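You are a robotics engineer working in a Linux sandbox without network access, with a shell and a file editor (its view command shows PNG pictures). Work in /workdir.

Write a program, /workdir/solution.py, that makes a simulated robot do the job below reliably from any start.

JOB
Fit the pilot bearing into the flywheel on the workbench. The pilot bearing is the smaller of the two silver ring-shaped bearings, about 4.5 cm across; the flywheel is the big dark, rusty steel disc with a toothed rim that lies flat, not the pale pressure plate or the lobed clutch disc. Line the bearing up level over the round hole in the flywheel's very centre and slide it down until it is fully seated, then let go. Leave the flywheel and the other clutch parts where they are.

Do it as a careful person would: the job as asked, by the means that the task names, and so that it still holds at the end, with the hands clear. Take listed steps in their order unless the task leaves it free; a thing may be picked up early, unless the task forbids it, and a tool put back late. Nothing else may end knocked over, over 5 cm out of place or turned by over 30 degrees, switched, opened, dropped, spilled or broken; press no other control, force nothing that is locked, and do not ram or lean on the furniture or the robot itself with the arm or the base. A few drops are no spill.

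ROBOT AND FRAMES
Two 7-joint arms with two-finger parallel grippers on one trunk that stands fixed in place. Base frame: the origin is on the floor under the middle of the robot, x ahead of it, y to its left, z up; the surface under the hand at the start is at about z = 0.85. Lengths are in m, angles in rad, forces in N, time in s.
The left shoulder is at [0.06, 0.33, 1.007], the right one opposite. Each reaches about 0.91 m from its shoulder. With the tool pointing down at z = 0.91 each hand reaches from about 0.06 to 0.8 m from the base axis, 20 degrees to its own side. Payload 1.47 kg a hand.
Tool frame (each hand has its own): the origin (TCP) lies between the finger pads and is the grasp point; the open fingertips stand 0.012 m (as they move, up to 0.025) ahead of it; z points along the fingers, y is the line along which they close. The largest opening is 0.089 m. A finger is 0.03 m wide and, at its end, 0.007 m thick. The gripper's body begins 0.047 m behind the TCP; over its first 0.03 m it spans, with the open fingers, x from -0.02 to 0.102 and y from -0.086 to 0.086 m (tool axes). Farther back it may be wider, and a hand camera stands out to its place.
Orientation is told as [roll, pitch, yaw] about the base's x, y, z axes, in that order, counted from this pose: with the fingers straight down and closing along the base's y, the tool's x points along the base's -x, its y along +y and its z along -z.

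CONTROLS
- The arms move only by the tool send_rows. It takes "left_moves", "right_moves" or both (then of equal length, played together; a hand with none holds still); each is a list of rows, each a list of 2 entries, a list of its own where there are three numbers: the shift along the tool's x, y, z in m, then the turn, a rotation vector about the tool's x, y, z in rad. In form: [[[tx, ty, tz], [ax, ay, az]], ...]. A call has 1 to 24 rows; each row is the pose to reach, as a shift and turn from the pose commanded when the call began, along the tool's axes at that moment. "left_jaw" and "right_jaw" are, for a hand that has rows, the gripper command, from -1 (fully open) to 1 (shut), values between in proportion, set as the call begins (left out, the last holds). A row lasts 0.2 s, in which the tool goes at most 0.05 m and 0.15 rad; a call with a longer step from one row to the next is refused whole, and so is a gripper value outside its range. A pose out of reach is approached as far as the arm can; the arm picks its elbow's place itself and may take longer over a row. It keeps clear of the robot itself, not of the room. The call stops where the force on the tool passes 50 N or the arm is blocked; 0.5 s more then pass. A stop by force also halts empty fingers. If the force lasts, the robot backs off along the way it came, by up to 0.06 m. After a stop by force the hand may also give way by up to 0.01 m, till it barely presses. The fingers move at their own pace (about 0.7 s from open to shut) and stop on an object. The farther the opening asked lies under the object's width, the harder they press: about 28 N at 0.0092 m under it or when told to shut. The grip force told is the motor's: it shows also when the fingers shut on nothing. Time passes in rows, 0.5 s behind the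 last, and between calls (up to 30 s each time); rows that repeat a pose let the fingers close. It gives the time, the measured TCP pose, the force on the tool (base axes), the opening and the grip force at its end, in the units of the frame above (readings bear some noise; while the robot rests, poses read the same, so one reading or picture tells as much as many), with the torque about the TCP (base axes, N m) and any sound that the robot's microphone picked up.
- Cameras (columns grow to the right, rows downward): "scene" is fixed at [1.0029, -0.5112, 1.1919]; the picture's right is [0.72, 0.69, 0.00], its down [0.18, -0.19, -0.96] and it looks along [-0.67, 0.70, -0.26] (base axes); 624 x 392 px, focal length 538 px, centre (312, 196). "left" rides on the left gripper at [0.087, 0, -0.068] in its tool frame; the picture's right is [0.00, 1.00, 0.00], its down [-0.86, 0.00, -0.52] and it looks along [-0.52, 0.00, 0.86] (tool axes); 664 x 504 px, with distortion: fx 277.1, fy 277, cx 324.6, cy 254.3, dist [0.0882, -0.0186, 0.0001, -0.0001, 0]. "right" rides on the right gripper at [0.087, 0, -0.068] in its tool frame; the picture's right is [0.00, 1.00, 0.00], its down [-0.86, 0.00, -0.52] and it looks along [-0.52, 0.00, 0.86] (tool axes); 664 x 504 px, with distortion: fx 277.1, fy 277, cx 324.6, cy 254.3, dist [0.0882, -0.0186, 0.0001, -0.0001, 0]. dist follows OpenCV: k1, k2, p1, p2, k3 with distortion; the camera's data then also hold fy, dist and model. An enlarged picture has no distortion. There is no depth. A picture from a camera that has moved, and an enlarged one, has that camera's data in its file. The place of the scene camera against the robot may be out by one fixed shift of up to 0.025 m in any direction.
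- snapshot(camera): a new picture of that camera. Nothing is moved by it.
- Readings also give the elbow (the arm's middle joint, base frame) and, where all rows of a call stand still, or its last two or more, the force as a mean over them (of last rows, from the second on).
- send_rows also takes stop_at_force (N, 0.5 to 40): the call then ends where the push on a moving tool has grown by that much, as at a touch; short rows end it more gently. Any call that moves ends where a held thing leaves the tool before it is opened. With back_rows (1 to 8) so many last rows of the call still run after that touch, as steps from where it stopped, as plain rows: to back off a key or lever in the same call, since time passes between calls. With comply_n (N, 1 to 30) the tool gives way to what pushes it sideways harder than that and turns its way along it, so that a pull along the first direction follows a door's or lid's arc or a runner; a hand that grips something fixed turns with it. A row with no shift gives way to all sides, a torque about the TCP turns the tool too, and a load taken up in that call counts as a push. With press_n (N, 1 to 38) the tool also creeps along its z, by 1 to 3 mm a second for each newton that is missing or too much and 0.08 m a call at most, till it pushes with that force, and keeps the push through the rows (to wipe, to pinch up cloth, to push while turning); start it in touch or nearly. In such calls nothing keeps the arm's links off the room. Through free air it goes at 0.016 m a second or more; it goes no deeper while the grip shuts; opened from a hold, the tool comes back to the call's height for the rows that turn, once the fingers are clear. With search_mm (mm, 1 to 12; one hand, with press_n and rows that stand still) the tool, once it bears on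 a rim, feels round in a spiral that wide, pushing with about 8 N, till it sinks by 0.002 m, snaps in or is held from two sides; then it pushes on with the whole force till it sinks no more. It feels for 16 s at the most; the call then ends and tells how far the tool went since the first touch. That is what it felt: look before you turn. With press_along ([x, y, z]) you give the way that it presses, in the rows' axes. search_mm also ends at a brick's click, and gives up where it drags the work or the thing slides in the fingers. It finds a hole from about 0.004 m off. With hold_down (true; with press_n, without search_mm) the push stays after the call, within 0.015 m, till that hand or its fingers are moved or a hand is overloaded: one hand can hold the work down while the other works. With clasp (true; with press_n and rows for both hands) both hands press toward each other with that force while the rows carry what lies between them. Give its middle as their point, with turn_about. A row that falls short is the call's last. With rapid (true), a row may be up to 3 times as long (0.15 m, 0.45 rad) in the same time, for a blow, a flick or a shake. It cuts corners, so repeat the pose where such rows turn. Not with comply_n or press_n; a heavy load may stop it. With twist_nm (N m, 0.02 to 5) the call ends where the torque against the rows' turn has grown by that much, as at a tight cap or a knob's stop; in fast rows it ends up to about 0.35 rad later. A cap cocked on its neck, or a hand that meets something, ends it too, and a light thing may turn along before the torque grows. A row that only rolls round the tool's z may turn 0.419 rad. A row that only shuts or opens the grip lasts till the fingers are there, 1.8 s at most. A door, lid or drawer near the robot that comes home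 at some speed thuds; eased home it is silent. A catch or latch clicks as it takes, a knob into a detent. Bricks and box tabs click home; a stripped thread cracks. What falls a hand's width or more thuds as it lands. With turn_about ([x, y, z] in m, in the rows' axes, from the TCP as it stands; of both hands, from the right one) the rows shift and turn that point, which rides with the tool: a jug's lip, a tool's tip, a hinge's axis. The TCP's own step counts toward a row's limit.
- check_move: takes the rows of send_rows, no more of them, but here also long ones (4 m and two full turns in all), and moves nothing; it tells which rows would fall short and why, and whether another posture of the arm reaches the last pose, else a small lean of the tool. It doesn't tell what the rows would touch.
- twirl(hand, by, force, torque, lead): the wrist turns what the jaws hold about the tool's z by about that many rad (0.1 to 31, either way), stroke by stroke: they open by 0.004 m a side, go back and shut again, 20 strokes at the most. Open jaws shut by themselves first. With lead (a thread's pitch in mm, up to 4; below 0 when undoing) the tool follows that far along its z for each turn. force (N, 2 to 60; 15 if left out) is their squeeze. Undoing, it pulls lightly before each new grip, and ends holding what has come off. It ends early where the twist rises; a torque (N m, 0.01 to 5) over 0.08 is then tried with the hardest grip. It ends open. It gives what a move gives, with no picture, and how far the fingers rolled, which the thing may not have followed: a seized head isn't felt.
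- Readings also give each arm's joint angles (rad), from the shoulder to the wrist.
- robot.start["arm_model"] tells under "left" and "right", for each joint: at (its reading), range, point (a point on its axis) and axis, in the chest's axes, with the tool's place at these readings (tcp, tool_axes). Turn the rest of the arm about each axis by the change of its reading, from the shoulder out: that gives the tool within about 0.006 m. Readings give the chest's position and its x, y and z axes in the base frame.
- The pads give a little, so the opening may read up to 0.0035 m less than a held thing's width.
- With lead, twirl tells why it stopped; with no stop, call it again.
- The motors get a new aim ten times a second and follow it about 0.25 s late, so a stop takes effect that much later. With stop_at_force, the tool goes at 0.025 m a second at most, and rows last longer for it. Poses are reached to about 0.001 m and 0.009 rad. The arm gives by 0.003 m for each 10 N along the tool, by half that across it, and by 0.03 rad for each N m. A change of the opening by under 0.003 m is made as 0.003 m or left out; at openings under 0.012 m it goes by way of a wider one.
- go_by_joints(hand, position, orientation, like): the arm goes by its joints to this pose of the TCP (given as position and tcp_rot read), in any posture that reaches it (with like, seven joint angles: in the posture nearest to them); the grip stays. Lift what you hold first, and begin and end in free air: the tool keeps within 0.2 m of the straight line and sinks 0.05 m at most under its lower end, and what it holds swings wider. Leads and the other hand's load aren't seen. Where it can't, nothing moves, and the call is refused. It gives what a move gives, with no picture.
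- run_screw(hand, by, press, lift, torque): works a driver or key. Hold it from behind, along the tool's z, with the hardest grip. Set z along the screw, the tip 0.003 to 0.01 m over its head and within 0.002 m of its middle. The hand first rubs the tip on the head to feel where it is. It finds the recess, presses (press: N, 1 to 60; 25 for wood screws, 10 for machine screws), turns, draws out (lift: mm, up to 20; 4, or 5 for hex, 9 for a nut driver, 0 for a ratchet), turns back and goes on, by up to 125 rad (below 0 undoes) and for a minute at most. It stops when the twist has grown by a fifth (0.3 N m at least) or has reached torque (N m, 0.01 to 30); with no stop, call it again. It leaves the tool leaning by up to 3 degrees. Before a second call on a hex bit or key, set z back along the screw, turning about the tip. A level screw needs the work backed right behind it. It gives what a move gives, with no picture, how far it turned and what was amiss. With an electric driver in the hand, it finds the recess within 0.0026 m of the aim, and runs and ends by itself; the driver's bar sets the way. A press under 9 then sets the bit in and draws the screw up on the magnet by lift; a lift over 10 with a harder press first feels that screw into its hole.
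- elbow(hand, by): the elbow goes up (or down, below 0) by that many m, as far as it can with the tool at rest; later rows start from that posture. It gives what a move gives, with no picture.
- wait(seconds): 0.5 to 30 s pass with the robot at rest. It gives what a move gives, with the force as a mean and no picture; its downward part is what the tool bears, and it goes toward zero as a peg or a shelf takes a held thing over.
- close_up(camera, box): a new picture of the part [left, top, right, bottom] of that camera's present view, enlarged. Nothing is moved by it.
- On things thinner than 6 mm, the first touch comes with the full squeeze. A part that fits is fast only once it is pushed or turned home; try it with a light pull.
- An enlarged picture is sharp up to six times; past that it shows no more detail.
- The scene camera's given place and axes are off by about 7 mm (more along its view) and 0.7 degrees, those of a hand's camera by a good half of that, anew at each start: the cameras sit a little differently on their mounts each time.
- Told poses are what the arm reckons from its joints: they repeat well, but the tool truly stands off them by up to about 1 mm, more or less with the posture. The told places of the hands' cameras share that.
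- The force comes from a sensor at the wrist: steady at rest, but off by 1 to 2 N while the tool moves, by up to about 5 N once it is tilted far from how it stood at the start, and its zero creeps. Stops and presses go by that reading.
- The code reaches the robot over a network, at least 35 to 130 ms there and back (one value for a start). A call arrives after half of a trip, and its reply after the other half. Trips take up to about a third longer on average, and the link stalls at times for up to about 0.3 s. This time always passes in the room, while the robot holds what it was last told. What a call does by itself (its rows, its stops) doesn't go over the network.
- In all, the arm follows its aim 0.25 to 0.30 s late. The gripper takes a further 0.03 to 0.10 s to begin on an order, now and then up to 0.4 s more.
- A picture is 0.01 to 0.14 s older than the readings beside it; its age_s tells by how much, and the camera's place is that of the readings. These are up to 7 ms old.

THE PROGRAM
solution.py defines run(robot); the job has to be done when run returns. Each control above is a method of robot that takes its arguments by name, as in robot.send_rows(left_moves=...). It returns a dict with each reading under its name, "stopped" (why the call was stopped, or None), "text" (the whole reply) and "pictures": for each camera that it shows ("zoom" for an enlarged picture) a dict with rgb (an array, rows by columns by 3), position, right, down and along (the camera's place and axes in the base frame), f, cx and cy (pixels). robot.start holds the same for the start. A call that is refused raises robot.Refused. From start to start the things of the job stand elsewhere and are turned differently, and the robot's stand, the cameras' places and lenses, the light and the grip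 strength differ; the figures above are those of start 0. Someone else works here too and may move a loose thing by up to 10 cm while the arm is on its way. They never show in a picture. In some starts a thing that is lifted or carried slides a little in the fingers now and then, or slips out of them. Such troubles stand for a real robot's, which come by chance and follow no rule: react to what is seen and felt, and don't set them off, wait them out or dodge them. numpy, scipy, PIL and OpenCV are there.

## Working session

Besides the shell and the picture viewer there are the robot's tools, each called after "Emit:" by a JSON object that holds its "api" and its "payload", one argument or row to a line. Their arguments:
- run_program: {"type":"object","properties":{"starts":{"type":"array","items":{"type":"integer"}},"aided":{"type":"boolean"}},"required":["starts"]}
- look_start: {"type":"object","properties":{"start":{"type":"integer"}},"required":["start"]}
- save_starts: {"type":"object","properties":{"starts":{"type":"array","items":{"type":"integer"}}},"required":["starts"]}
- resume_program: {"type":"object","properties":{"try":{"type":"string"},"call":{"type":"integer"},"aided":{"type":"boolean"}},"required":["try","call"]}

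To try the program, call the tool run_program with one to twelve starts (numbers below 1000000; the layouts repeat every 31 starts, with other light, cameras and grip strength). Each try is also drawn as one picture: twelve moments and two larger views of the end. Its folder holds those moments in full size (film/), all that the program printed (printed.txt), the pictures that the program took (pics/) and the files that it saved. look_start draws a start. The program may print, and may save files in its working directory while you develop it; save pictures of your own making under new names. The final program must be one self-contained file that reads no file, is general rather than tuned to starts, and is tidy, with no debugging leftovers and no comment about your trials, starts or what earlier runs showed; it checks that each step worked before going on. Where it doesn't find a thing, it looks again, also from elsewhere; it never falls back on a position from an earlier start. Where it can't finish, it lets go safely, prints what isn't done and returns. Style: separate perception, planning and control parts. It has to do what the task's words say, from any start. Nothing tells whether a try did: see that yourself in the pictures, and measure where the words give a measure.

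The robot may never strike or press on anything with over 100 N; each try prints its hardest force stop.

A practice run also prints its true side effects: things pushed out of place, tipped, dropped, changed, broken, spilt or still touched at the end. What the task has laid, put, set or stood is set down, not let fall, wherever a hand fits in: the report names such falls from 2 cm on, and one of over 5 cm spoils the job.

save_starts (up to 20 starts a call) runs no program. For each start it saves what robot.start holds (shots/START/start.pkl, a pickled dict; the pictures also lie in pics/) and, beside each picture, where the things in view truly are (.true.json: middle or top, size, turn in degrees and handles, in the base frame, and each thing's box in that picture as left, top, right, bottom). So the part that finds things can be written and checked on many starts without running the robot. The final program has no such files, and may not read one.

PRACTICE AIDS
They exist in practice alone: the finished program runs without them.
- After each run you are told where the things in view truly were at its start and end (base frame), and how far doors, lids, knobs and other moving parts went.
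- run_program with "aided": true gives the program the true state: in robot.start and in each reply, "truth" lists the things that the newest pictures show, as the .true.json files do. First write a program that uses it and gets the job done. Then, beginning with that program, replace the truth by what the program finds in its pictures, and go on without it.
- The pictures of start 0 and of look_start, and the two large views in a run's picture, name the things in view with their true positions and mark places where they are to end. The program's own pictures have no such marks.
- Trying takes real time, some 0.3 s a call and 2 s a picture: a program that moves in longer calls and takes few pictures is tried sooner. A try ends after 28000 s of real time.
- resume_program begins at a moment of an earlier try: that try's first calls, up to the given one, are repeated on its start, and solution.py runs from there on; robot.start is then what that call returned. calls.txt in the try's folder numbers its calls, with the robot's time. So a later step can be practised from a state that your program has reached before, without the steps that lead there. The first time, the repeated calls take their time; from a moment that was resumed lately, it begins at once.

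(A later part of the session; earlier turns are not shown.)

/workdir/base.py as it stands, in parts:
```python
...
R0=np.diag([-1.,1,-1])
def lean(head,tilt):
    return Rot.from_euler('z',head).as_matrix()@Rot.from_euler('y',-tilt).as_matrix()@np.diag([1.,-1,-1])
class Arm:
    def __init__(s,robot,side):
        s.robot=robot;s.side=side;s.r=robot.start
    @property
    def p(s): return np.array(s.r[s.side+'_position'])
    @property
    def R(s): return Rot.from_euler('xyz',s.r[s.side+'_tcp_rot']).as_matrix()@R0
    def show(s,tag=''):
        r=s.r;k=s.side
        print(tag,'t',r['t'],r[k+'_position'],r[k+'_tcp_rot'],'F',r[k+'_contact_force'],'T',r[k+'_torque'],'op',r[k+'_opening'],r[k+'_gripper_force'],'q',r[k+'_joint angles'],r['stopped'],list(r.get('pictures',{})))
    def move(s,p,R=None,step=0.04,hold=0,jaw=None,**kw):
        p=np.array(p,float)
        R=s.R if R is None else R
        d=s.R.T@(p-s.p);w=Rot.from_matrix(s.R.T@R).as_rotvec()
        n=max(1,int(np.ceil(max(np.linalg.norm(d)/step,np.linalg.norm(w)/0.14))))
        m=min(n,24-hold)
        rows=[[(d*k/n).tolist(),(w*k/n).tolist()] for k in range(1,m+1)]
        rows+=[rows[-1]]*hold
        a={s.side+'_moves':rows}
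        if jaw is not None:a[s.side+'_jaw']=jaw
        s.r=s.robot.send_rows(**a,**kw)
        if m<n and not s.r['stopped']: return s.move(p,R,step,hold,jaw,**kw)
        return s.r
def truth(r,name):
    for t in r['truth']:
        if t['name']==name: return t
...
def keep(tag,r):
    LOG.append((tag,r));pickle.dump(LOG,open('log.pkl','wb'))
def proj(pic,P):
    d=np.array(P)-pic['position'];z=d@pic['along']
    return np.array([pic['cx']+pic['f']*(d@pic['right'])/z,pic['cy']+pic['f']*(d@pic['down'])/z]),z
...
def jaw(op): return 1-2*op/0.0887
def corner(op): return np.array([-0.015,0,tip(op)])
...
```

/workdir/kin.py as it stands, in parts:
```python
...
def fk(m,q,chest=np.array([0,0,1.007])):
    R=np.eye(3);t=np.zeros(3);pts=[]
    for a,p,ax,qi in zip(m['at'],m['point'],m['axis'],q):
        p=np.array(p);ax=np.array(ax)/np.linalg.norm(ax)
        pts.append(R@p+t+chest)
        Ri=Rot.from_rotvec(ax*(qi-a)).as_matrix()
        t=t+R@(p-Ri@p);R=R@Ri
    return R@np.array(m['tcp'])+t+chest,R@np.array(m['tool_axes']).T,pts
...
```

Emit:
{"api": "resume_program", "payload": {
  "try": "005_start7",
  "call": 18,
  "aided": true
}}

```text
start 7: the program ran to its end; ended at 38 s after 7 calls; force stops 0; side effects: none; picture: runs/006_start7/film.png
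truly, at the start (base frame, m): pilot bearing middle [0.491, 0.098, 0.855], turned -20.0 degrees; flywheel's centre bore top [0.741, 0.004, 0.857], turned -90.0 degrees; cover bolt middle [0.653, -0.084, 0.884], turned -90.0 degrees; cover bolt middle [0.62, 0.036, 0.884], turned -90.0 degrees; plastic tag middle [0.63, -0.035, 0.851], turned -90.0 degrees; plastic tag middle [0.631, -0.269, 0.851], turned -90.0 degrees; small washer middle [0.624, 0.16, 0.853], turned -90.0 degrees; pressure plate middle [0.736, -0.211, 0.894], turned -90.0 degrees; black card end middle [0.665, 0.168, 0.853], turned to 0.0 degrees (shut 0.0, open 150.0); cover bolt middle [0.709, 0.125, 0.884], turned -90.0 degrees; flywheel middle [0.741, 0.004, 0.875], turned -90.0 degrees; purple battery pack release button middle [0.723, 0.216, 0.895], slid to -0.0 (shut 0.0, open 0.003)
truly, at the end (base frame, m): pilot bearing middle [0.74, 0.004, 0.863], turned -17.0 degrees; flywheel's centre bore top [0.74, 0.004, 0.857], turned -90.0 degrees; flywheel middle [0.74, 0.004, 0.875], turned -90.0 degrees; oily cardboard middle [0.765, 0.025, 0.851], turned -90.0 degrees; cardboard sheet middle [0.775, -0.087, 0.855], turned -90.0 degrees; cover bolt middle [0.619, 0.036, 0.884], turned -90.0 degrees; cover bolt middle [0.708, 0.125, 0.884], turned -90.0 degrees; cover bolt middle [0.652, -0.085, 0.884], turned -90.0 degrees; cover bolt middle [0.828, 0.092, 0.884], turned -90.0 degrees; cover bolt middle [0.861, -0.029, 0.884], turned -90.0 degrees; plastic tag middle [0.63, -0.035, 0.851], turned -90.0 degrees; flattened wiper sleeve middle [0.73, 0.166, 0.853], turned -90.0 degrees; black card end middle [0.796, 0.165, 0.853], turned to 0.0 degrees (shut 0.0, open 150.0); black card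 end middle [0.664, 0.168, 0.853], turned to 0.0 degrees (shut 0.0, open 150.0); purple padded envelope middle [0.908, 0.075, 0.965], turned -91.0 degrees; small washer middle [0.624, 0.16, 0.853], turned -90.0 degrees
truly, parts that move: black card end turns from 0 (shut) to 150 (open) degrees: 0 at the start, 0 to 0 on the way, 0 at the end; purple battery pack release button slides from 0 (shut) to 3 (open) mm: -0 at the start, -0 to -0 on the way, -0 at the end; black card end turns from 0 (shut) to 150 (open) degrees: 0 at the start, 0 to 0 on the way, 0 at the end; parts scale tare button slides from 0 (shut) to 2 (open) mm: -0 at the start, -0 to -0 on the way, -0 at the end; black card end turns from 0 (shut) to 150 (open) degrees: 0 at the start, 0 to 0 on the way, 0 at the end
start t 22.1 [0.7419, 0.0037, 0.913] [-0.004, 0.433, 2.702] F [0.2, -0.1, -0.7] T [0.02, 0.03, 0.0] op 0.0437 28.2 q [0.532, 0.77, -0.127, 1.248, 0.119, 0.698, -0.052] None []
[0.73849352 0.00540532 0.88548989]
down t 23.9 [0.7422, 0.0036, 0.9092] [-0.004, 0.433, 2.702] F [-0.2, -0.2, 0.4] T [0.04, 0.02, 0.02] op 0.0437 27.6 q [0.532, 0.775, -0.126, 1.25, 0.119, 0.691, -0.054] stopped in row 6 (left hand): the force on the tool changed by as much as was asked; the commanded pose now lies on the row's line, as far along as the tool got []
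[0.73879352 0.00530532 0.88168989]
search t 34.6 [0.739, 0.0032, 0.9041] [0.004, 0.447, 2.667] F [1.3, 0.2, 1.9] T [-0.08, 0.11, -0.05] op 0.0437 27.3 q [0.511, 0.759, -0.094, 1.295, 0.127, 0.648, -0.103] stopped in row 3 (left hand): it sank and bears again, or is held from two sides; the commanded pose is now the measured one []
08]
right_elbow: [-0.0631, -0.509, 1.211]
left joints allow a turn about the tool's z of: [3.316, -3.491]
the left tool went since the first touch: [-0.003, -0.0002, -0.0046]
chest position: [-0.0, -0.0, 1.0071]
chest axes: [[1.0, 0.0, 0.0], [0.0, 1.0, 0.0], [0.0, 0.0, 1.0]]
stopped in row 3 (left hand): it sank and bears again, or is held from two sides; the commanded pose is now the measured one
[0.73591273 0.004681   0.87653927]
   truth ([0.74, 0.004, 0.876], 2, [0.87, 0.882])
down t 36.5 [0.7389, 0.0032, 0.9041] [0.004, 0.447, 2.667] F [1.1, 0.2, 1.1] T [-0.08, 0.1, -0.03] op 0.0437 27.5 q [0.511, 0.757, -0.094, 1.297, 0.126, 0.646, -0.101] stopped in row 6 (left hand): the force on the tool changed by as much as was asked; the commanded pose now lies on the row's line, as far along as the tool got []
[0.73581273 0.004681   0.87653927]
   truth ([0.74, 0.004, 0.876], 2, [0.87, 0.882])
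open t 38.1 [0.7389, 0.0031, 0.9042] [0.004, 0.447, 2.667] F [0.4, -0.1, 0.4] T [0.02, 0.08, 0.0] op 0.0556 0.0 q [0.511, 0.757, -0.094, 1.297, 0.126, 0.646, -0.101] None []
   truth ([0.74, 0.004, 0.863], 0, [0.858, 0.869])
```

```bash
cd /workdir; cat > ex4.py <<'E'
def zoom(robot,A,P,half,ref):
    pic=ref['pictures'][A.side]
    Rr=Rot.from_euler('xyz',ref[A.side+'_tcp_rot']).as_matrix()@R0;pr=np.array(ref[A.side+'_position'])
    Q=Rr@(A.R.T@(np.array(P)-A.p))+pr
    c,z=proj(pic,Q);r=half*pic['f']/z
    box=[max(0,int(c[0]-r*1.32)),max(0,int(c[1]-r)),min(664,int(c[0]+r*1.32)),min(504,int(c[1]+r))]
    return robot.close_up(camera=A.side,box=box)
def run(robot):
    st=robot.start
    b=np.array(truth(st,'pilot bearing')['centre']);f=np.array(truth(st,"flywheel's centre bore")['top'])
    side='left' if f[1]>0 else 'right';sg=1 if side=='left' else -1
    A=Arm(robot,side);O=Arm(robot,'right' if sg>0 else 'left')
    def rel(r):
        t=truth(r,'pilot bearing')
        if t is None: print('   no truth');return
        c=A.p+A.R@corner(0.044);u=A.R[:,0]*[1,1,0];u/=np.linalg.norm(u);d=np.array(t['centre'])-c
        print('   truth',t['centre'],'tilt',t['tilt'],'rel',np.round(1e3*np.array([d@u,d@np.cross([0,0,1],u),d[2]]),1),'op',r[side+'_opening'])
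    def settle(p,R,n=3):
        es=[]
        for k in range(n):
            A.move(p,R,hold=1)
            es.append((np.round(1e3*(A.p-p),1).tolist(),round(1e3*np.linalg.norm(Rot.from_matrix(R.T@A.R).as_rotvec()))))
        print('settle',es)
    O.move([0.30,-sg*0.45,1.15])
    A.move([0.47,sg*0.2,1.10],lean(sg*np.radians(-100),0))
    T=np.radians(22)
    A.move([0.58,sg*0.08,1.07],lean(-sg*0.3,np.radians(30)),hold=1);A.show('survey')
    keep('survey',robot.snapshot(camera=side))
    h=np.arctan2(f[1]-sg*.33,f[0]-.06);Rf=lean(h,T);uf=np.array([np.cos(h),np.sin(h),0])
    def at(z,back=0): return np.array([f[0],f[1],z+0.005])-(0.003+back)*uf-Rf@corner(0.044)
    A.move(at(0.915,0.053),Rf,hold=1);A.show('overbore')
    keep('overbore',zoom(robot,A,[f[0],f[1],0.88],0.075,st))
    A.move(at(0.96,0.15),Rf)
    for k in range(3):
        hb=np.arctan2(b[1]-sg*.33,b[0]-.06);R=lean(hb,T);u=np.array([np.cos(hb),np.sin(hb),0])
        g=np.array([b[0],b[1],0.85])-0.003*u
        A.move(g+[0,0,0.09]-R@corner(0.06),R,jaw=jaw(0.06),hold=1);A.show('above')
        keep('above',robot.snapshot(camera=side))
        A.move(g+[0,0,0.018]-R@corner(0.06),R,hold=1);A.show('pre')
        r=zoom(robot,A,b+[0,0,0.006],0.04,st);keep('pre',r);rel(r)
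        t=truth(r,'pilot bearing') or truth(robot.snapshot(camera=side),'pilot bearing')
        b2=np.array(t['centre'])
        if np.linalg.norm(b2-b)<0.002:break
        b=b2
    A.move(g+[0,0,-0.006]-R@corner(0.06),R,step=0.002,stop_at_force=3)
    z0=(A.p+A.R@corner(A.r[side+'_opening']))[2];print('bench',z0)
    g[2]=z0+0.005
    settle(g-R@corner(0.044),R)
    A.move(A.p,A.R,jaw=1,hold=3);A.show('grip')
    def held(tag):
        r=zoom(robot,A,A.p+A.R@corner(0.044)+[0,0,0.005],0.032,st);keep(tag,r);rel(r)
    held('grip')
    if A.r[side+'_opening']<0.03:return
    A.move(A.p+[0,0,0.06],R,step=0.02);held('lift')
    A.move(at(0.915,0.053),Rf,step=0.025,hold=1);A.show('back');held('back')
    if A.r[side+'_opening']<0.03:
        keep('lost',robot.snapshot(camera=side));return
    keep('backz',zoom(robot,A,[f[0],f[1],0.88],0.08,st))
    A.move(at(0.89),Rf,step=0.02);settle(at(0.878),Rf)
    r=zoom(robot,A,[f[0],f[1],0.885],0.075,st);keep('hover',r);rel(r)
    def bot(): return np.round(A.p+A.R@corner(0.044),4)
    A.move(A.p+[0,0,-0.012],step=0.001,stop_at_force=2);print('down',bot(),A.r[side+'_contact_force'])
    r=zoom(robot,A,[f[0],f[1],0.885],0.075,st);keep('down',r);rel(r)
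    if bot()[2]>0.877:
        dn=(A.R.T@[0,0,-1.]).tolist();z=[[0,0,0],[0,0,0]];t0=A.r['t']
        A.r=robot.send_rows(**{side+'_moves':[z]*3},press_n=4,search_mm=3,press_along=dn);print('search',bot(),A.r['t']-t0,A.r[side+'_contact_force'],A.r['stopped'],[l for l in A.r['text'].split('\n') if 'first touch' in l])
        r=zoom(robot,A,[f[0],f[1],0.885],0.075,st);keep('search',r);rel(r)
    A.move(A.p,A.R,jaw=jaw(0.056),hold=3)
    A.move(at(0.915,0.053),Rf,hold=1)
    r=zoom(robot,A,[f[0],f[1],0.88],0.075,st);keep('after',r);rel(r)
E
cat base.py ex4.py > solution.py
```

```text
(no output)
```

Emit:
{"api": "run_program", "payload": {
  "starts": [1,2,4,5,6,8],
  "aided": true
}}

```text
start 1: the program crashed; ended at 14 s after 11 calls; force stops 0; side effects: none; picture: runs/007_start1/film.png
truly, at the start (base frame, m): pilot bearing middle [0.535, 0.075, 0.855], turned -13.0 degrees; flywheel's centre bore top [0.741, -0.046, 0.857], turned -90.0 degrees; cover bolt middle [0.62, -0.014, 0.884], turned -90.0 degrees; cover bolt middle [0.653, -0.134, 0.884], turned -90.0 degrees; plastic tag middle [0.63, -0.085, 0.851], turned -90.0 degrees; small washer middle [0.624, 0.11, 0.853], turned -90.0 degrees; black card end middle [0.665, 0.118, 0.853], turned to 0.0 degrees (shut 0.0, open 150.0); parts scale tare button middle [0.639, 0.37, 0.869], slid to -0.0 (shut 0.0, open 0.002); plastic tag middle [0.631, -0.319, 0.851], turned -90.0 degrees; purple battery pack release button middle [0.723, 0.166, 0.895], slid to -0.0 (shut 0.0, open 0.003)
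truly, at the end (base frame, m): pilot bearing middle [0.479, 0.001, 0.856], turned -13.0 degrees; flywheel's centre bore top [0.741, -0.046, 0.857], turned -90.0 degrees; small washer middle [0.624, 0.11, 0.853], turned -90.0 degrees; cover bolt middle [0.62, -0.014, 0.884], turned -90.0 degrees; black card end middle [0.665, 0.118, 0.853], turned to 0.0 degrees (shut 0.0, open 150.0); cover bolt middle [0.709, 0.075, 0.884], turned -90.0 degrees; plastic tag middle [0.63, -0.085, 0.851], turned -90.0 degrees; flattened wiper sleeve middle [0.73, 0.116, 0.853], turned -90.0 degrees; purple battery pack release button middle [0.723, 0.166, 0.895], slid to -0.0 (shut 0.0, open 0.003); flywheel middle [0.741, -0.046, 0.875], turned -90.0 degrees; cover bolt middle [0.653, -0.134, 0.884], turned -90.0 degrees; purple battery pack middle [0.769, 0.156, 0.878], turned -102.0 degrees; oily cardboard middle [0.765, -0.025, 0.851], turned -90.0 degrees; black card end middle [0.797, 0.115, 0.853], turned to 0.0 degrees (shut 0.0, open 150.0); cover bolt middle [0.829, 0.042, 0.884], turned -90.0 degrees; vice jaw middle [0.32, 0.66, 0.92], slid to 0.0 (shut 0.0, open 0.08)
truly, parts that move: black card end turns from 0 (shut) to 150 (open) degrees: 0 at the start, 0 to 0 on the way, 0 at the end; parts scale tare button slides from 0 (shut) to 2 (open) mm: -0 at the start, -0 to -0 on the way, -0 at the end; purple battery pack release button slides from 0 (shut) to 3 (open) mm: -0 at the start, -0 to -0 on the way, -0 at the end; vice jaw slides from 0 (shut) to 80 (open) mm: 0 at the start, 0 to 0 on the way, 0 at the end; vice screw bar turns from 0 (shut) to 200 (open) degrees: 0 at the start, 0 to 0 on the way, 0 at the end; terminal clamp bolt turns from 0 (shut) to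 720 (open) degrees: -0 at the start, -0 to -0 on the way, -0 at the end; black card end turns from 0 (shut) to 150 (open) degrees: 0 at the start, 0 to 0 on the way, 0 at the end; black card end turns from 0 (shut) to 150 (open) degrees: 0 at the start, 0 to 0 on the way, 0 at the end
survey t 7.9 [0.5796, -0.0793, 1.0699] [0.003, 0.52, -2.833] F [-0.5, 0.1, -0.1] T [-0.03, -0.07, 0.01] op 0.0888 0.0 q [0.627, -0.033, -0.152, 1.981, -0.143, 0.686, 0.251] None []
overbore t 9.9 [0.6941, -0.066, 0.9467] [0.0, 0.386, -2.747] F [-0.3, 0.2, 0.1] T [-0.04, -0.04, 0.01] op 0.0888 0.0 q [0.531, 0.499, -0.168, 1.567, 0.122, 0.698, -0.073] None []
above t 13.0 [0.5381, 0.0775, 0.9655] [0.0, 0.377, -2.437] F [-0.3, -0.1, 0.3] T [0.0, -0.04, 0.04] op 0.06 0.1 q [0.723, 0.283, -0.019, 1.82, 0.009, 0.661, -0.005] None []
pre t 14.3 [0.5373, 0.0766, 0.8928] [0.0, 0.386, -2.436] F [-0.1, 0.1, 0.0] T [-0.02, -0.02, 0.03] op 0.06 0.1 q [0.717, 0.372, -0.012, 1.92, 0.007, 0.464, -0.003] None []
Traceback (most recent call last):
  File "solution.py", line 88, in run
    r=zoom(robot,A,b+[0,0,0.006],0.04,st);keep('pre',r);rel(r)
                                                        ~~~^^^
  File "solution.py", line 65, in rel
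    print('   truth',t['centre'],'tilt',t['tilt'],'rel',np.round(1e3*np.array([d@u,d@np.cross([0,0,1],u),d[2]]),1),'op',r[side+'_opening'])
                                                                                                                        ~^^^^^^^^^^^^^^^^^
KeyError: 'right_opening'

start 2: the program crashed; ended at 11 s after 11 calls; force stops 0; side effects: none; picture: runs/007_start2/film.png
truly, at the start (base frame, m): pilot bearing middle [0.512, 0.286, 0.855], turned -28.0 degrees; flywheel's centre bore top [0.691, 0.054, 0.857], turned -90.0 degrees; vice jaw middle [0.27, 0.76, 0.92], slid to 0.0 (shut 0.0, open 0.08); vice screw bar middle [0.195, 0.76, 0.896], turned to 0.0 degrees (shut 0.0, open 200.0); cover bolt middle [0.603, -0.034, 0.884], turned -90.0 degrees; plastic tag middle [0.58, 0.015, 0.851], turned -90.0 degrees; cover bolt middle [0.57, 0.086, 0.884], turned -90.0 degrees; plastic tag middle [0.581, -0.219, 0.851], turned -90.0 degrees; pressure plate middle [0.686, -0.161, 0.894], turned -90.0 degrees; spare cover bolt middle [0.58, 0.64, 0.863], turned -90.0 degrees; flywheel middle [0.691, 0.054, 0.875], turned -90.0 degrees; cardboard sheet middle [0.725, -0.037, 0.855], turned -90.0 degrees; terminal clamp bolt middle [0.631, -0.338, 0.861], turned to -0.0 degrees (shut 0.0, open 720.0); small washer middle [0.574, 0.21, 0.853], turned -90.0 degrees; red box flap middle [0.627, -0.34, 0.851], turned -90.0 degrees; cover bolt middle [0.659, 0.175, 0.884], turned -90.0 degrees
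truly, at the end (base frame, m): pilot bearing middle [0.512, 0.286, 0.855], turned -28.0 degrees; flywheel's centre bore top [0.691, 0.054, 0.857], turned -90.0 degrees; small washer middle [0.574, 0.21, 0.853], turned -90.0 degrees; black card end middle [0.615, 0.218, 0.853], turned to 0.0 degrees (shut 0.0, open 150.0); purple battery pack release button middle [0.673, 0.266, 0.895], slid to -0.0 (shut 0.0, open 0.003); parts scale tare button middle [0.589, 0.47, 0.869], slid to -0.0 (shut 0.0, open 0.002); cover bolt middle [0.57, 0.086, 0.884], turned -90.0 degrees; cover bolt middle [0.659, 0.175, 0.884], turned -90.0 degrees; flattened wiper sleeve middle [0.68, 0.216, 0.853], turned -90.0 degrees; purple battery pack middle [0.719, 0.256, 0.878], turned -102.0 degrees; plastic tag middle [0.58, 0.015, 0.851], turned -90.0 degrees; black card end middle [0.747, 0.215, 0.853], turned to 0.0 degrees (shut 0.0, open 150.0); parts scale middle [0.675, 0.525, 0.859], turned -90.0 degrees; flywheel middle [0.691, 0.054, 0.875], turned -90.0 degrees; spare purple pack release button middle [0.603, -0.602, 0.892], slid to -0.0 (shut 0.0, open 0.003); grey voltage converter middle [0.796, 0.321, 0.881], turned -82.0 degrees
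truly, parts that move: vice jaw slides from 0 (shut) to 80 (open) mm: 0 at the start, 0 to 0 on the way, 0 at the end; vice screw bar turns from 0 (shut) to 200 (open) degrees: 0 at the start, 0 to 0 on the way, 0 at the end; terminal clamp bolt turns from 0 (shut) to 720 (open) degrees: -0 at the start, -0 to -0 on the way, -0 at the end; parts scale tare button slides from 0 (shut) to 2 (open) mm: -0 at the start, -0 to -0 on the way, -0 at the end; black card end turns from 0 (shut) to 150 (open) degrees: 0 at the start, 0 to 0 on the way, 0 at the end; purple battery pack release button slides from 0 (shut) to 3 (open) mm: -0 at the start, -0 to -0 on the way, -0 at the end; black card end turns from 0 (shut) to 150 (open) degrees: 0 at the start, 0 to 0 on the way, 0 at the end; black card end turns from 0 (shut) to 150 (open) degrees: 0 at the start, 0 to 0 on the way, 0 at the end
survey t 6.4 [0.4287, 0.2962, 1.0964] [0.002, -0.002, 1.11] F [-0.4, 0.0, 0.1] T [0.0, -0.06, 0.0] op 0.0888 0.0 q [-2.363, -1.679, 0.421, 1.836, 1.25, 2.698, 3.061] None []
overbore t 7.3 [0.4287, 0.2962, 1.0964] [0.002, -0.002, 1.11] F [-0.4, -0.1, 0.0] T [0.01, -0.05, 0.0] op 0.0888 0.1 q [-2.363, -1.679, 0.421, 1.836, 1.25, 2.698, 3.061] None []
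above t 9.6 [0.4287, 0.2962, 1.0964] [0.002, -0.002, 1.11] F [-0.4, -0.1, 0.0] T [0.02, -0.06, 0.0] op 0.0599 0.2 q [-2.363, -1.679, 0.421, 1.836, 1.25, 2.698, 3.061] None []
pre t 10.5 [0.4287, 0.2962, 1.0964] [0.002, -0.002, 1.11] F [-0.4, -0.1, 0.1] T [0.02, -0.05, 0.0] op 0.0599 0.1 q [-2.363, -1.679, 0.421, 1.836, 1.25, 2.698, 3.061] None []
Traceback (most recent call last):
  File "solution.py", line 88, in run
    r=zoom(robot,A,b+[0,0,0.006],0.04,st);keep('pre',r);rel(r)
                                                        ~~~^^^
  File "solution.py", line 65, in rel
    print('   truth',t['centre'],'tilt',t['tilt'],'rel',np.round(1e3*np.array([d@u,d@np.cross([0,0,1],u),d[2]]),1),'op',r[side+'_opening'])
                                                                                                                        ~^^^^^^^^^^^^^^^^^
KeyError: 'left_opening'

start 4: the program crashed; ended at 15 s after 11 calls; force stops 0; side effects: none; picture: runs/007_start4/film.png
truly, at the start (base frame, m): pilot bearing middle [0.548, 0.003, 0.855], turned -162.0 degrees; flywheel's centre bore top [0.791, 0.054, 0.857], turned -90.0 degrees; plastic tag middle [0.681, -0.219, 0.851], turned -90.0 degrees; cover bolt middle [0.67, 0.086, 0.884], turned -90.0 degrees; small washer middle [0.674, 0.21, 0.853], turned -90.0 degrees; cover bolt middle [0.703, -0.034, 0.884], turned -90.0 degrees; black card end middle [0.715, 0.218, 0.853], turned to 0.0 degrees (shut 0.0, open 150.0); plastic tag middle [0.68, 0.015, 0.851], turned -90.0 degrees; terminal clamp bolt middle [0.731, -0.338, 0.861], turned to -0.0 degrees (shut 0.0, open 720.0); red box flap middle [0.727, -0.34, 0.851], turned -90.0 degrees; pressure plate middle [0.786, -0.161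, 0.894], turned -90.0 degrees; cover bolt middle [0.759, 0.175, 0.884], turned -90.0 degrees; battery terminal clamp middle [0.732, -0.358, 0.859], turned -98.0 degrees; round cream release button middle [0.774, -0.336, 0.9], slid to -0.0 (shut 0.0, open 0.004); purple battery pack release button middle [0.773, 0.266, 0.895], slid to -0.0 (shut 0.0, open 0.003); flattened wiper sleeve middle [0.781, 0.216, 0.853], turned -90.0 degrees
truly, at the end (base frame, m): pilot bearing middle [0.548, 0.003, 0.855], turned -162.0 degrees; flywheel's centre bore top [0.791, 0.054, 0.857], turned -90.0 degrees; plastic tag middle [0.68, 0.015, 0.851], turned -90.0 degrees; cover bolt middle [0.67, 0.086, 0.884], turned -90.0 degrees; cover bolt middle [0.703, -0.034, 0.884], turned -90.0 degrees; small washer middle [0.674, 0.21, 0.853], turned -90.0 degrees; flywheel middle [0.791, 0.054, 0.875], turned -90.0 degrees; plastic tag middle [0.681, -0.219, 0.851], turned -90.0 degrees; cover bolt middle [0.759, 0.175, 0.884], turned -90.0 degrees; black card end middle [0.715, 0.218, 0.853], turned to 0.0 degrees (shut 0.0, open 150.0); cardboard sheet middle [0.825, -0.037, 0.855], turned -90.0 degrees; pressure plate middle [0.786, -0.161, 0.894], turned -90.0 degrees; oily cardboard middle [0.815, 0.075, 0.851], turned -90.0 degrees; flattened wiper sleeve middle [0.781, 0.216, 0.853], turned -90.0 degrees; cover bolt middle [0.879, 0.142, 0.884], turned -90.0 degrees; purple battery pack middle [0.819, 0.256, 0.878], turned -102.0 degrees
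truly, parts that move: black card end turns from 0 (shut) to 150 (open) degrees: 0 at the start, 0 to 0 on the way, 0 at the end; terminal clamp bolt turns from 0 (shut) to 720 (open) degrees: -0 at the start, -0 to -0 on the way, -0 at the end; round cream release button slides from 0 (shut) to 4 (open) mm: -0 at the start, -0 to -0 on the way, -0 at the end; purple battery pack release button slides from 0 (shut) to 3 (open) mm: -0 at the start, -0 to -0 on the way, -0 at the end; black card end turns from 0 (shut) to 150 (open) degrees: 0 at the start, 0 to 0 on the way, 0 at the end; black card end turns from 0 (shut) to 150 (open) degrees: 0 at the start, 0 to 0 on the way, 0 at the end
survey t 7.9 [0.5794, 0.0795, 1.0703] [0.0, 0.527, 2.841] F [0.3, 0.1, -0.2] T [-0.01, 0.03, -0.01] op 0.0888 0.1 q [1.1, -0.045, -0.618, 1.988, -0.183, 0.677, 0.288] None []
overbore t 10.2 [0.7433, 0.0717, 0.9483] [0.002, 0.384, 2.782] F [0.2, -0.1, 0.0] T [0.01, 0.02, 0.0] op 0.0888 0.1 q [0.7, 0.721, -0.506, 1.281, 0.436, 0.85, -0.222] None []
above t 13.3 [0.5504, 0.0017, 0.9643] [-0.003, 0.387, 2.546] F [0.2, 0.2, -0.2] T [-0.03, 0.02, -0.02] op 0.06 0.0 q [1.072, 0.18, -0.501, 1.995, 0.145, 0.606, -0.105] None []
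pre t 14.6 [0.5501, 0.0017, 0.8931] [-0.004, 0.382, 2.548] F [0.2, 0.3, -0.3] T [-0.05, 0.02, -0.02] op 0.06 0.0 q [1.077, 0.302, -0.497, 2.066, 0.3, 0.442, -0.215] None []
Traceback (most recent call last):
  File "solution.py", line 88, in run
    r=zoom(robot,A,b+[0,0,0.006],0.04,st);keep('pre',r);rel(r)
                                                        ~~~^^^
  File "solution.py", line 65, in rel
    print('   truth',t['centre'],'tilt',t['tilt'],'rel',np.round(1e3*np.array([d@u,d@np.cross([0,0,1],u),d[2]]),1),'op',r[side+'_opening'])
                                                                                                                        ~^^^^^^^^^^^^^^^^^
KeyError: 'left_opening'

start 5: the program crashed; ended at 16 s after 11 calls; force stops 0; side effects: none; picture: runs/007_start5/film.png
truly, at the start (base frame, m): pilot bearing middle [0.426, 0.003, 0.855], turned -89.0 degrees; flywheel's centre bore top [0.791, -0.046, 0.857], turned -90.0 degrees; cover bolt middle [0.67, -0.014, 0.884], turned -90.0 degrees; cover bolt middle [0.703, -0.134, 0.884], turned -90.0 degrees; plastic tag middle [0.68, -0.085, 0.851], turned -90.0 degrees; small washer middle [0.674, 0.11, 0.853], turned -90.0 degrees; plastic tag middle [0.681, -0.319, 0.851], turned -90.0 degrees
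truly, at the end (base frame, m): pilot bearing middle [0.426, 0.003, 0.855], turned -89.0 degrees; flywheel's centre bore top [0.791, -0.046, 0.857], turned -90.0 degrees; cover bolt middle [0.67, -0.014, 0.884], turned -90.0 degrees; plastic tag middle [0.68, -0.085, 0.851], turned -90.0 degrees; small washer middle [0.674, 0.11, 0.853], turned -90.0 degrees; cover bolt middle [0.703, -0.134, 0.884], turned -90.0 degrees; black card end middle [0.715, 0.118, 0.853], turned to 0.0 degrees (shut 0.0, open 150.0); vice jaw middle [0.37, 0.66, 0.92], slid to 0.0 (shut 0.0, open 0.08); vice screw bar middle [0.295, 0.66, 0.896], turned to 0.0 degrees (shut 0.0, open 200.0); cover bolt middle [0.759, 0.075, 0.884], turned -90.0 degrees; flywheel middle [0.791, -0.046, 0.875], turned -90.0 degrees; flattened wiper sleeve middle [0.78, 0.116, 0.853], turned -90.0 degrees; purple battery pack release button middle [0.773, 0.166, 0.895], slid to -0.0 (shut 0.0, open 0.003); oily cardboard middle [0.815, -0.025, 0.851], turned -90.0 degrees; plastic tag middle [0.681, -0.319, 0.851], turned -90.0 degrees; purple battery pack middle [0.819, 0.156, 0.878], turned -102.0 degrees
truly, parts that move: vice jaw slides from 0 (shut) to 80 (open) mm: 0 at the start, 0 to 0 on the way, 0 at the end; vice screw bar turns from 0 (shut) to 200 (open) degrees: 0 at the start, 0 to 0 on the way, 0 at the end; terminal clamp bolt turns from 0 (shut) to 720 (open) degrees: -0 at the start, -0 to -0 on the way, -0 at the end; black card end turns from 0 (shut) to 150 (open) degrees: 0 at the start, 0 to 0 on the way, 0 at the end; black card end turns from 0 (shut) to 150 (open) degrees: 0 at the start, 0 to 0 on the way, 0 at the end; black card end turns from 0 (shut) to 150 (open) degrees: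 0 at the start, 0 to 0 on the way, 0 at the end; purple battery pack release button slides from 0 (shut) to 3 (open) mm: -0 at the start, -0 to -0 on the way, -0 at the end
survey t 7.7 [0.5802, -0.0791, 1.0705] [-0.002, 0.524, -2.841] F [0.0, 0.0, 0.1] T [-0.01, 0.01, 0.0] op 0.0888 0.0 q [0.634, -0.033, -0.161, 1.981, -0.141, 0.681, 0.257] None []
overbore t 9.9 [0.7438, -0.0654, 0.9483] [0.005, 0.382, -2.77] F [-0.2, -0.1, 0.6] T [0.01, -0.01, 0.0] op 0.0888 0.1 q [0.48, 0.679, -0.161, 1.276, 0.131, 0.813, -0.07] None []
above t 14.8 [0.4283, 0.0042, 0.965] [0.005, 0.382, -2.405] F [0.0, -0.2, -0.2] T [0.03, -0.01, 0.01] op 0.06 0.0 q [0.716, -0.136, 0.023, 2.337, -0.005, 0.559, 0.007] None []
pre t 16.0 [0.4286, 0.0052, 0.8923] [-0.003, 0.388, -2.403] F [-0.1, 0.1, 0.3] T [-0.02, 0.01, 0.0] op 0.06 0.1 q [0.709, -0.003, 0.028, 2.429, 0.01, 0.328, -0.01] None []
Traceback (most recent call last):
  File "solution.py", line 88, in run
    r=zoom(robot,A,b+[0,0,0.006],0.04,st);keep('pre',r);rel(r)
                                                        ~~~^^^
  File "solution.py", line 65, in rel
    print('   truth',t['centre'],'tilt',t['tilt'],'rel',np.round(1e3*np.array([d@u,d@np.cross([0,0,1],u),d[2]]),1),'op',r[side+'_opening'])
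                                                                                                                        ~^^^^^^^^^^^^^^^^^
KeyError: 'right_opening'

start 6: the program crashed; ended at 16 s after 11 calls; force stops 0; side effects: none; picture: runs/007_start6/film.png
truly, at the start (base frame, m): pilot bearing middle [0.388, 0.258, 0.855], turned 57.0 degrees; flywheel's centre bore top [0.741, 0.054, 0.857], turned -90.0 degrees; cover bolt middle [0.62, 0.086, 0.884], turned -90.0 degrees; cover bolt middle [0.653, -0.034, 0.884], turned -90.0 degrees; plastic tag middle [0.63, 0.015, 0.851], turned -90.0 degrees; plastic tag middle [0.631, -0.219, 0.851], turned -90.0 degrees; small washer middle [0.624, 0.21, 0.853], turned -90.0 degrees; pressure plate middle [0.736, -0.161, 0.894], turned -90.0 degrees; parts scale tare button middle [0.639, 0.47, 0.869], slid to -0.0 (shut 0.0, open 0.002); flywheel middle [0.741, 0.054, 0.875], turned -90.0 degrees; cover bolt middle [0.709, 0.175, 0.884], turned -90.0 degrees; black card end middle [0.665, 0.218, 0.853], turned to 0.0 degrees (shut 0.0, open 150.0); purple battery pack release button middle [0.723, 0.266, 0.895], slid to -0.0 (shut 0.0, open 0.003); cardboard sheet middle [0.775, -0.037, 0.855], turned -90.0 degrees
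truly, at the end (base frame, m): pilot bearing middle [0.388, 0.258, 0.855], turned 57.0 degrees; flywheel's centre bore top [0.741, 0.054, 0.857], turned -90.0 degrees; small washer middle [0.624, 0.21, 0.853], turned -90.0 degrees; black card end middle [0.665, 0.218, 0.853], turned to 0.0 degrees (shut 0.0, open 150.0); cover bolt middle [0.62, 0.086, 0.884], turned -90.0 degrees; parts scale tare button middle [0.639, 0.47, 0.869], slid to -0.0 (shut 0.0, open 0.002); cover bolt middle [0.709, 0.175, 0.884], turned -90.0 degrees; purple battery pack release button middle [0.723, 0.266, 0.895], slid to -0.0 (shut 0.0, open 0.003); plastic tag middle [0.63, 0.015, 0.851], turned -90.0 degrees; purple battery pack middle [0.769, 0.256, 0.878], turned -102.0 degrees; cover bolt middle [0.653, -0.034, 0.884], turned -90.0 degrees; flywheel middle [0.741, 0.054, 0.875], turned -90.0 degrees; black card end middle [0.797, 0.215, 0.853], turned to 0.0 degrees (shut 0.0, open 150.0); oily cardboard middle [0.765, 0.075, 0.851], turned -90.0 degrees; parts scale middle [0.725, 0.525, 0.859], turned -90.0 degrees
truly, parts that move: parts scale tare button slides from 0 (shut) to 2 (open) mm: -0 at the start, -0 to -0 on the way, -0 at the end; black card end turns from 0 (shut) to 150 (open) degrees: 0 at the start, 0 to 0 on the way, 0 at the end; purple battery pack release button slides from 0 (shut) to 3 (open) mm: -0 at the start, -0 to -0 on the way, -0 at the end; black card end turns from 0 (shut) to 150 (open) degrees: 0 at the start, 0 to 0 on the way, 0 at the end; black card end turns from 0 (shut) to 150 (open) degrees: 0 at the start, 0 to 0 on the way, 0 at the end
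survey t 8.7 [0.5798, 0.0795, 1.0705] [0.0, 0.525, 2.84] F [0.9, 0.9, -0.5] T [-0.13, 0.07, -0.1] op 0.0888 0.1 q [0.759, -0.037, -0.284, 1.984, -0.152, 0.679, 0.264] None []
overbore t 10.6 [0.6939, 0.0737, 0.9463] [0.002, 0.384, 2.756] F [0.9, 0.9, -0.3] T [-0.13, 0.11, -0.06] op 0.0888 0.1 q [0.621, 0.501, -0.291, 1.58, 0.216, 0.702, -0.134] None []
above t 14.4 [0.3906, 0.2562, 0.9652] [-0.005, 0.384, 2.927] F [0.7, 0.6, -0.6] T [-0.08, 0.04, -0.06] op 0.06 0.1 q [0.506, -0.784, -0.283, 2.801, -0.333, 0.74, 0.258] None []
pre t 15.8 [0.3904, 0.2575, 0.894] [0.002, 0.382, 2.93] F [0.6, 0.5, -0.3] T [-0.08, 0.06, -0.05] op 0.06 0.0 q [0.461, -0.623, -0.321, 2.936, -0.387, 0.449, 0.271] None []
Traceback (most recent call last):
  File "solution.py", line 88, in run
    r=zoom(robot,A,b+[0,0,0.006],0.04,st);keep('pre',r);rel(r)
                                                        ~~~^^^
  File "solution.py", line 65, in rel
    print('   truth',t['centre'],'tilt',t['tilt'],'rel',np.round(1e3*np.array([d@u,d@np.cross([0,0,1],u),d[2]]),1),'op',r[side+'_opening'])
                                                                                                                        ~^^^^^^^^^^^^^^^^^
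KeyError: 'left_opening'

start 8: the program crashed; ended at 15 s after 11 calls; force stops 0; side effects: none; picture: runs/007_start8/film.png
truly, at the start (base frame, m): pilot bearing middle [0.453, -0.03, 0.855], turned 2.0 degrees; flywheel's centre bore top [0.741, 0.004, 0.857], turned -90.0 degrees; small washer middle [0.624, 0.16, 0.853], turned -90.0 degrees; cover bolt middle [0.62, 0.036, 0.884], turned -90.0 degrees; black card end middle [0.665, 0.168, 0.853], turned to 0.0 degrees (shut 0.0, open 150.0); cover bolt middle [0.709, 0.125, 0.884], turned -90.0 degrees; purple battery pack release button middle [0.723, 0.216, 0.895], slid to -0.0 (shut 0.0, open 0.003); parts scale tare button middle [0.639, 0.42, 0.869], slid to -0.0 (shut 0.0, open 0.002); cover bolt middle [0.653, -0.084, 0.884], turned -90.0 degrees; flattened wiper sleeve middle [0.73, 0.166, 0.853], turned -90.0 degrees; plastic tag middle [0.63, -0.035, 0.851], turned -90.0 degrees; plastic tag middle [0.631, -0.269, 0.851], turned -90.0 degrees; purple battery pack middle [0.769, 0.206, 0.878], turned -102.0 degrees; flywheel middle [0.741, 0.004, 0.875], turned -90.0 degrees; pressure plate middle [0.736, -0.211, 0.894], turned -90.0 degrees; black card end middle [0.797, 0.165, 0.853], turned to 0.0 degrees (shut 0.0, open 150.0)
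truly, at the end (base frame, m): pilot bearing middle [0.453, -0.03, 0.855], turned 2.0 degrees; flywheel's centre bore top [0.741, 0.004, 0.857], turned -90.0 degrees; plastic tag middle [0.63, -0.035, 0.851], turned -90.0 degrees; cover bolt middle [0.62, 0.036, 0.884], turned -90.0 degrees; cover bolt middle [0.653, -0.084, 0.884], turned -90.0 degrees; small washer middle [0.624, 0.16, 0.853], turned -90.0 degrees; flywheel middle [0.741, 0.004, 0.875], turned -90.0 degrees; black card end middle [0.665, 0.168, 0.853], turned to 0.0 degrees (shut 0.0, open 150.0); cover bolt middle [0.709, 0.125, 0.884], turned -90.0 degrees; plastic tag middle [0.631, -0.269, 0.851], turned -90.0 degrees; cardboard sheet middle [0.775, -0.087, 0.855], turned -90.0 degrees; pressure plate middle [0.736, -0.211, 0.894], turned -90.0 degrees; oily cardboard middle [0.765, 0.025, 0.851], turned -90.0 degrees; flattened wiper sleeve middle [0.73, 0.166, 0.853], turned -90.0 degrees; cover bolt middle [0.829, 0.093, 0.884], turned -90.0 degrees; purple battery pack middle [0.769, 0.206, 0.878], turned -102.0 degrees
truly, parts that move: black card end turns from 0 (shut) to 150 (open) degrees: 0 at the start, 0 to 0 on the way, 0 at the end; purple battery pack release button slides from 0 (shut) to 3 (open) mm: -0 at the start, -0 to -0 on the way, -0 at the end; parts scale tare button slides from 0 (shut) to 2 (open) mm: -0 at the start, -0 to -0 on the way, -0 at the end; black card end turns from 0 (shut) to 150 (open) degrees: 0 at the start, 0 to 0 on the way, 0 at the end; black card end turns from 0 (shut) to 150 (open) degrees: 0 at the start, 0 to 0 on the way, 0 at the end
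survey t 7.9 [0.5797, 0.0796, 1.071] [-0.002, 0.529, 2.838] F [-1.1, 0.1, 0.7] T [-0.01, -0.07, 0.05] op 0.0889 0.1 q [1.035, -0.045, -0.555, 1.986, -0.178, 0.679, 0.279] None []
overbore t 10.0 [0.695, 0.0269, 0.9467] [0.002, 0.384, 2.697] F [-0.3, 0.1, 0.3] T [-0.03, -0.01, 0.02] op 0.0889 0.0 q [0.787, 0.602, -0.45, 1.461, 0.36, 0.764, -0.206] None []
above t 13.4 [0.4547, -0.0324, 0.9648] [-0.005, 0.382, 2.402] F [-0.2, -0.1, 0.1] T [0.01, -0.02, 0.03] op 0.0601 0.1 q [1.112, -0.012, -0.367, 2.199, -0.023, 0.572, 0.023] None []
pre t 14.8 [0.4559, -0.0314, 0.8929] [0.005, 0.384, 2.398] F [-0.5, -0.1, 0.2] T [0.01, -0.05, 0.04] op 0.0601 0.0 q [1.084, 0.115, -0.34, 2.286, 0.113, 0.365, -0.091] None []
Traceback (most recent call last):
  File "solution.py", line 88, in run
    r=zoom(robot,A,b+[0,0,0.006],0.04,st);keep('pre',r);rel(r)
                                                        ~~~^^^
  File "solution.py", line 65, in rel
    print('   truth',t['centre'],'tilt',t['tilt'],'rel',np.round(1e3*np.array([d@u,d@np.cross([0,0,1],u),d[2]]),1),'op',r[side+'_opening'])
                                                                                                                        ~^^^^^^^^^^^^^^^^^
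KeyError: 'left_opening'
```

```bash
cd /workdir; python3 - <<'E'
import pickle,numpy as np
for s in range(31):
    st=pickle.load(open(f'shots/{s}/start.pkl','rb'))
    l,r=st['left_joint angles'],st['right_joint angles']
    if s in(0,2) or abs(l[0]-1.1)>0.25 or abs(r[0]-1.1)>0.25 or abs(l[6]+2.4)>.3 or abs(r[6]+2.4)>.3: print(s,np.round(l,2),np.round(r,2),st['left_elbow'])
from kin import *
for s in (0,2,9):
    m=pickle.load(open(f'shots/{s}/start.pkl','rb'))['arm_model']
    for side in m:
        p,R,_=fk(m[side],[0.6,-0.03,-0.15,1.98,-0.14,0.68,0.25]);print(s,side,np.round(p,3),np.round(R[:,2],2))
E
```

```text
0 [ 1.15 -0.47 -0.45  2.   -0.2   1.57 -2.4 ] [ 1.14 -0.53 -0.44  1.96 -0.22  1.68 -2.41] [0.0441, 0.422, 1.2899]
2 [-1.7  -0.32  0.56  1.99  0.17  1.43  1.96] [ 0.75 -0.25 -0.09  1.99 -0.02  1.4  -2.47] [0.094, 0.2831, 1.2989]
4 [ 1.49 -0.66 -0.81  2.   -0.46  1.62 -2.37] [ 1.44 -0.53 -0.82  2.02 -0.38  1.5  -2.42] [0.086, 0.4829, 1.2611]
6 [ 1.02 -0.83 -0.54  2.15 -0.4   1.74 -2.58] [ 0.66 -0.11  0.07  1.81  0.01  1.44 -2.41] [-0.014, 0.5028, 1.2379]
8 [ 1.4  -0.5  -0.8   2.03 -0.35  1.48 -2.44] [ 1.11 -0.55 -0.43  2.1  -0.22  1.55 -2.4 ] [0.0779, 0.444, 1.281]
10 [ 1.45 -0.74 -0.8   2.11 -0.51  1.6  -2.35] [ 1.02 -0.37 -0.35  1.98 -0.12  1.51 -2.44] [0.077, 0.505, 1.247]
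12 [ 1.02 -0.61 -0.38  2.08 -0.21  1.64 -2.44] [ 0.75 -0.26 -0.09  1.96 -0.02  1.44 -2.47] [0.0099, 0.4499, 1.2749]
14 [ 1.01 -0.56 -0.36  1.96 -0.19  1.71 -2.47] [ 0.64 -0.16  0.06  1.82  0.01  1.48 -2.45] [0.0161, 0.4349, 1.282]
18 [ 0.62 -0.22  0.04  1.85  0.01  1.51 -2.48] [ 1.3  -0.76 -0.7   2.13 -0.46  1.63 -2.43] [0.05, 0.3351, 1.304]
21 [ 0.82 -0.34 -0.18  2.02 -0.06  1.45 -2.48] [ 0.99 -0.49 -0.35  2.06 -0.16  1.55 -2.46] [0.034, 0.3719, 1.301]
22 [ 1.34 -0.57 -0.75  2.07 -0.38  1.52 -2.45] [ 0.74 -0.22 -0.06  1.9  -0.01  1.47 -2.47] [0.065, 0.4621, 1.2739]
23 [ 0.73 -0.33 -0.11  2.   -0.04  1.46 -2.51] [ 1.15 -0.56 -0.44  1.92 -0.23  1.73 -2.41] [0.0311, 0.3639, 1.301]
24 [ 0.83 -0.4  -0.21  2.07 -0.09  1.47 -2.5 ] [ 0.96 -0.29 -0.29  1.74 -0.08  1.68 -2.46] [0.022, 0.388, 1.2968]
25 [ 1.48 -0.71 -0.79  2.   -0.48  1.67 -2.36] [ 1.02 -0.37 -0.34  1.91 -0.12  1.59 -2.44] [0.083, 0.496, 1.2529]
26 [ 0.89 -0.3  -0.23  1.76 -0.07  1.67 -2.48] [ 1.44 -0.5  -0.82  2.02 -0.36  1.48 -2.43] [0.0469, 0.3659, 1.3021]
29 [ 0.71 -0.36 -0.1   2.1  -0.04  1.4  -2.52] [ 1.36 -0.63 -0.75  2.06 -0.42  1.57 -2.43] [0.022, 0.37, 1.2989]
0 left [0.586 0.091 1.069] [ 0.48 -0.14 -0.87]
0 right [ 0.586 -0.091  1.069] [ 0.48  0.14 -0.87]
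2 left [0.586 0.091 1.069] [ 0.48 -0.14 -0.87]
2 right [ 0.586 -0.091  1.069] [ 0.48  0.14 -0.87]
9 left [0.586 0.091 1.069] [ 0.48 -0.14 -0.87]
9 right [ 0.586 -0.091  1.069] [ 0.48  0.14 -0.87]
```

```bash
cd /workdir; python3 - <<'E'
s=open('ex4.py').read()
s=s.replace("'op',r[side+'_opening'])","'op',A.r[side+'_opening'])")
s=s.replace("""    A.move([0.47,sg*0.2,1.10],lean(sg*np.radians(-100),0))
""","""    A.move(A.p*[1,1,0]+[0,0,1.16])
    Rs=lean(-sg*0.3,np.radians(30))
    A.r=robot.go_by_joints(hand=side,position=[0.55,sg*0.12,1.10],orientation=Rot.from_matrix(Rs@R0).as_euler('xyz').tolist(),like=[0.5,-0.05,0,2.0,0,0.7,0]);A.show('gbj')
""")
open('ex4.py','w').write(s)
b=open('base.py').read()
b+='''
import builtins
def print(*a):
    with open('dbg.txt','a') as fh: builtins.print(*a,file=fh)
'''
b=b.replace("LOG.append((tag,r));","LOG.append((tag,r,dict(Arm.last)));").replace("class Arm:\n","class Arm:\n    last={}\n").replace("s.r=s.robot.send_rows(**a,**kw)","s.r=s.robot.send_rows(**a,**kw);Arm.last=s.r")
open('base.py','w').write(b)
E
cat base.py ex4.py > solution.py
```

```text
(no output)
```

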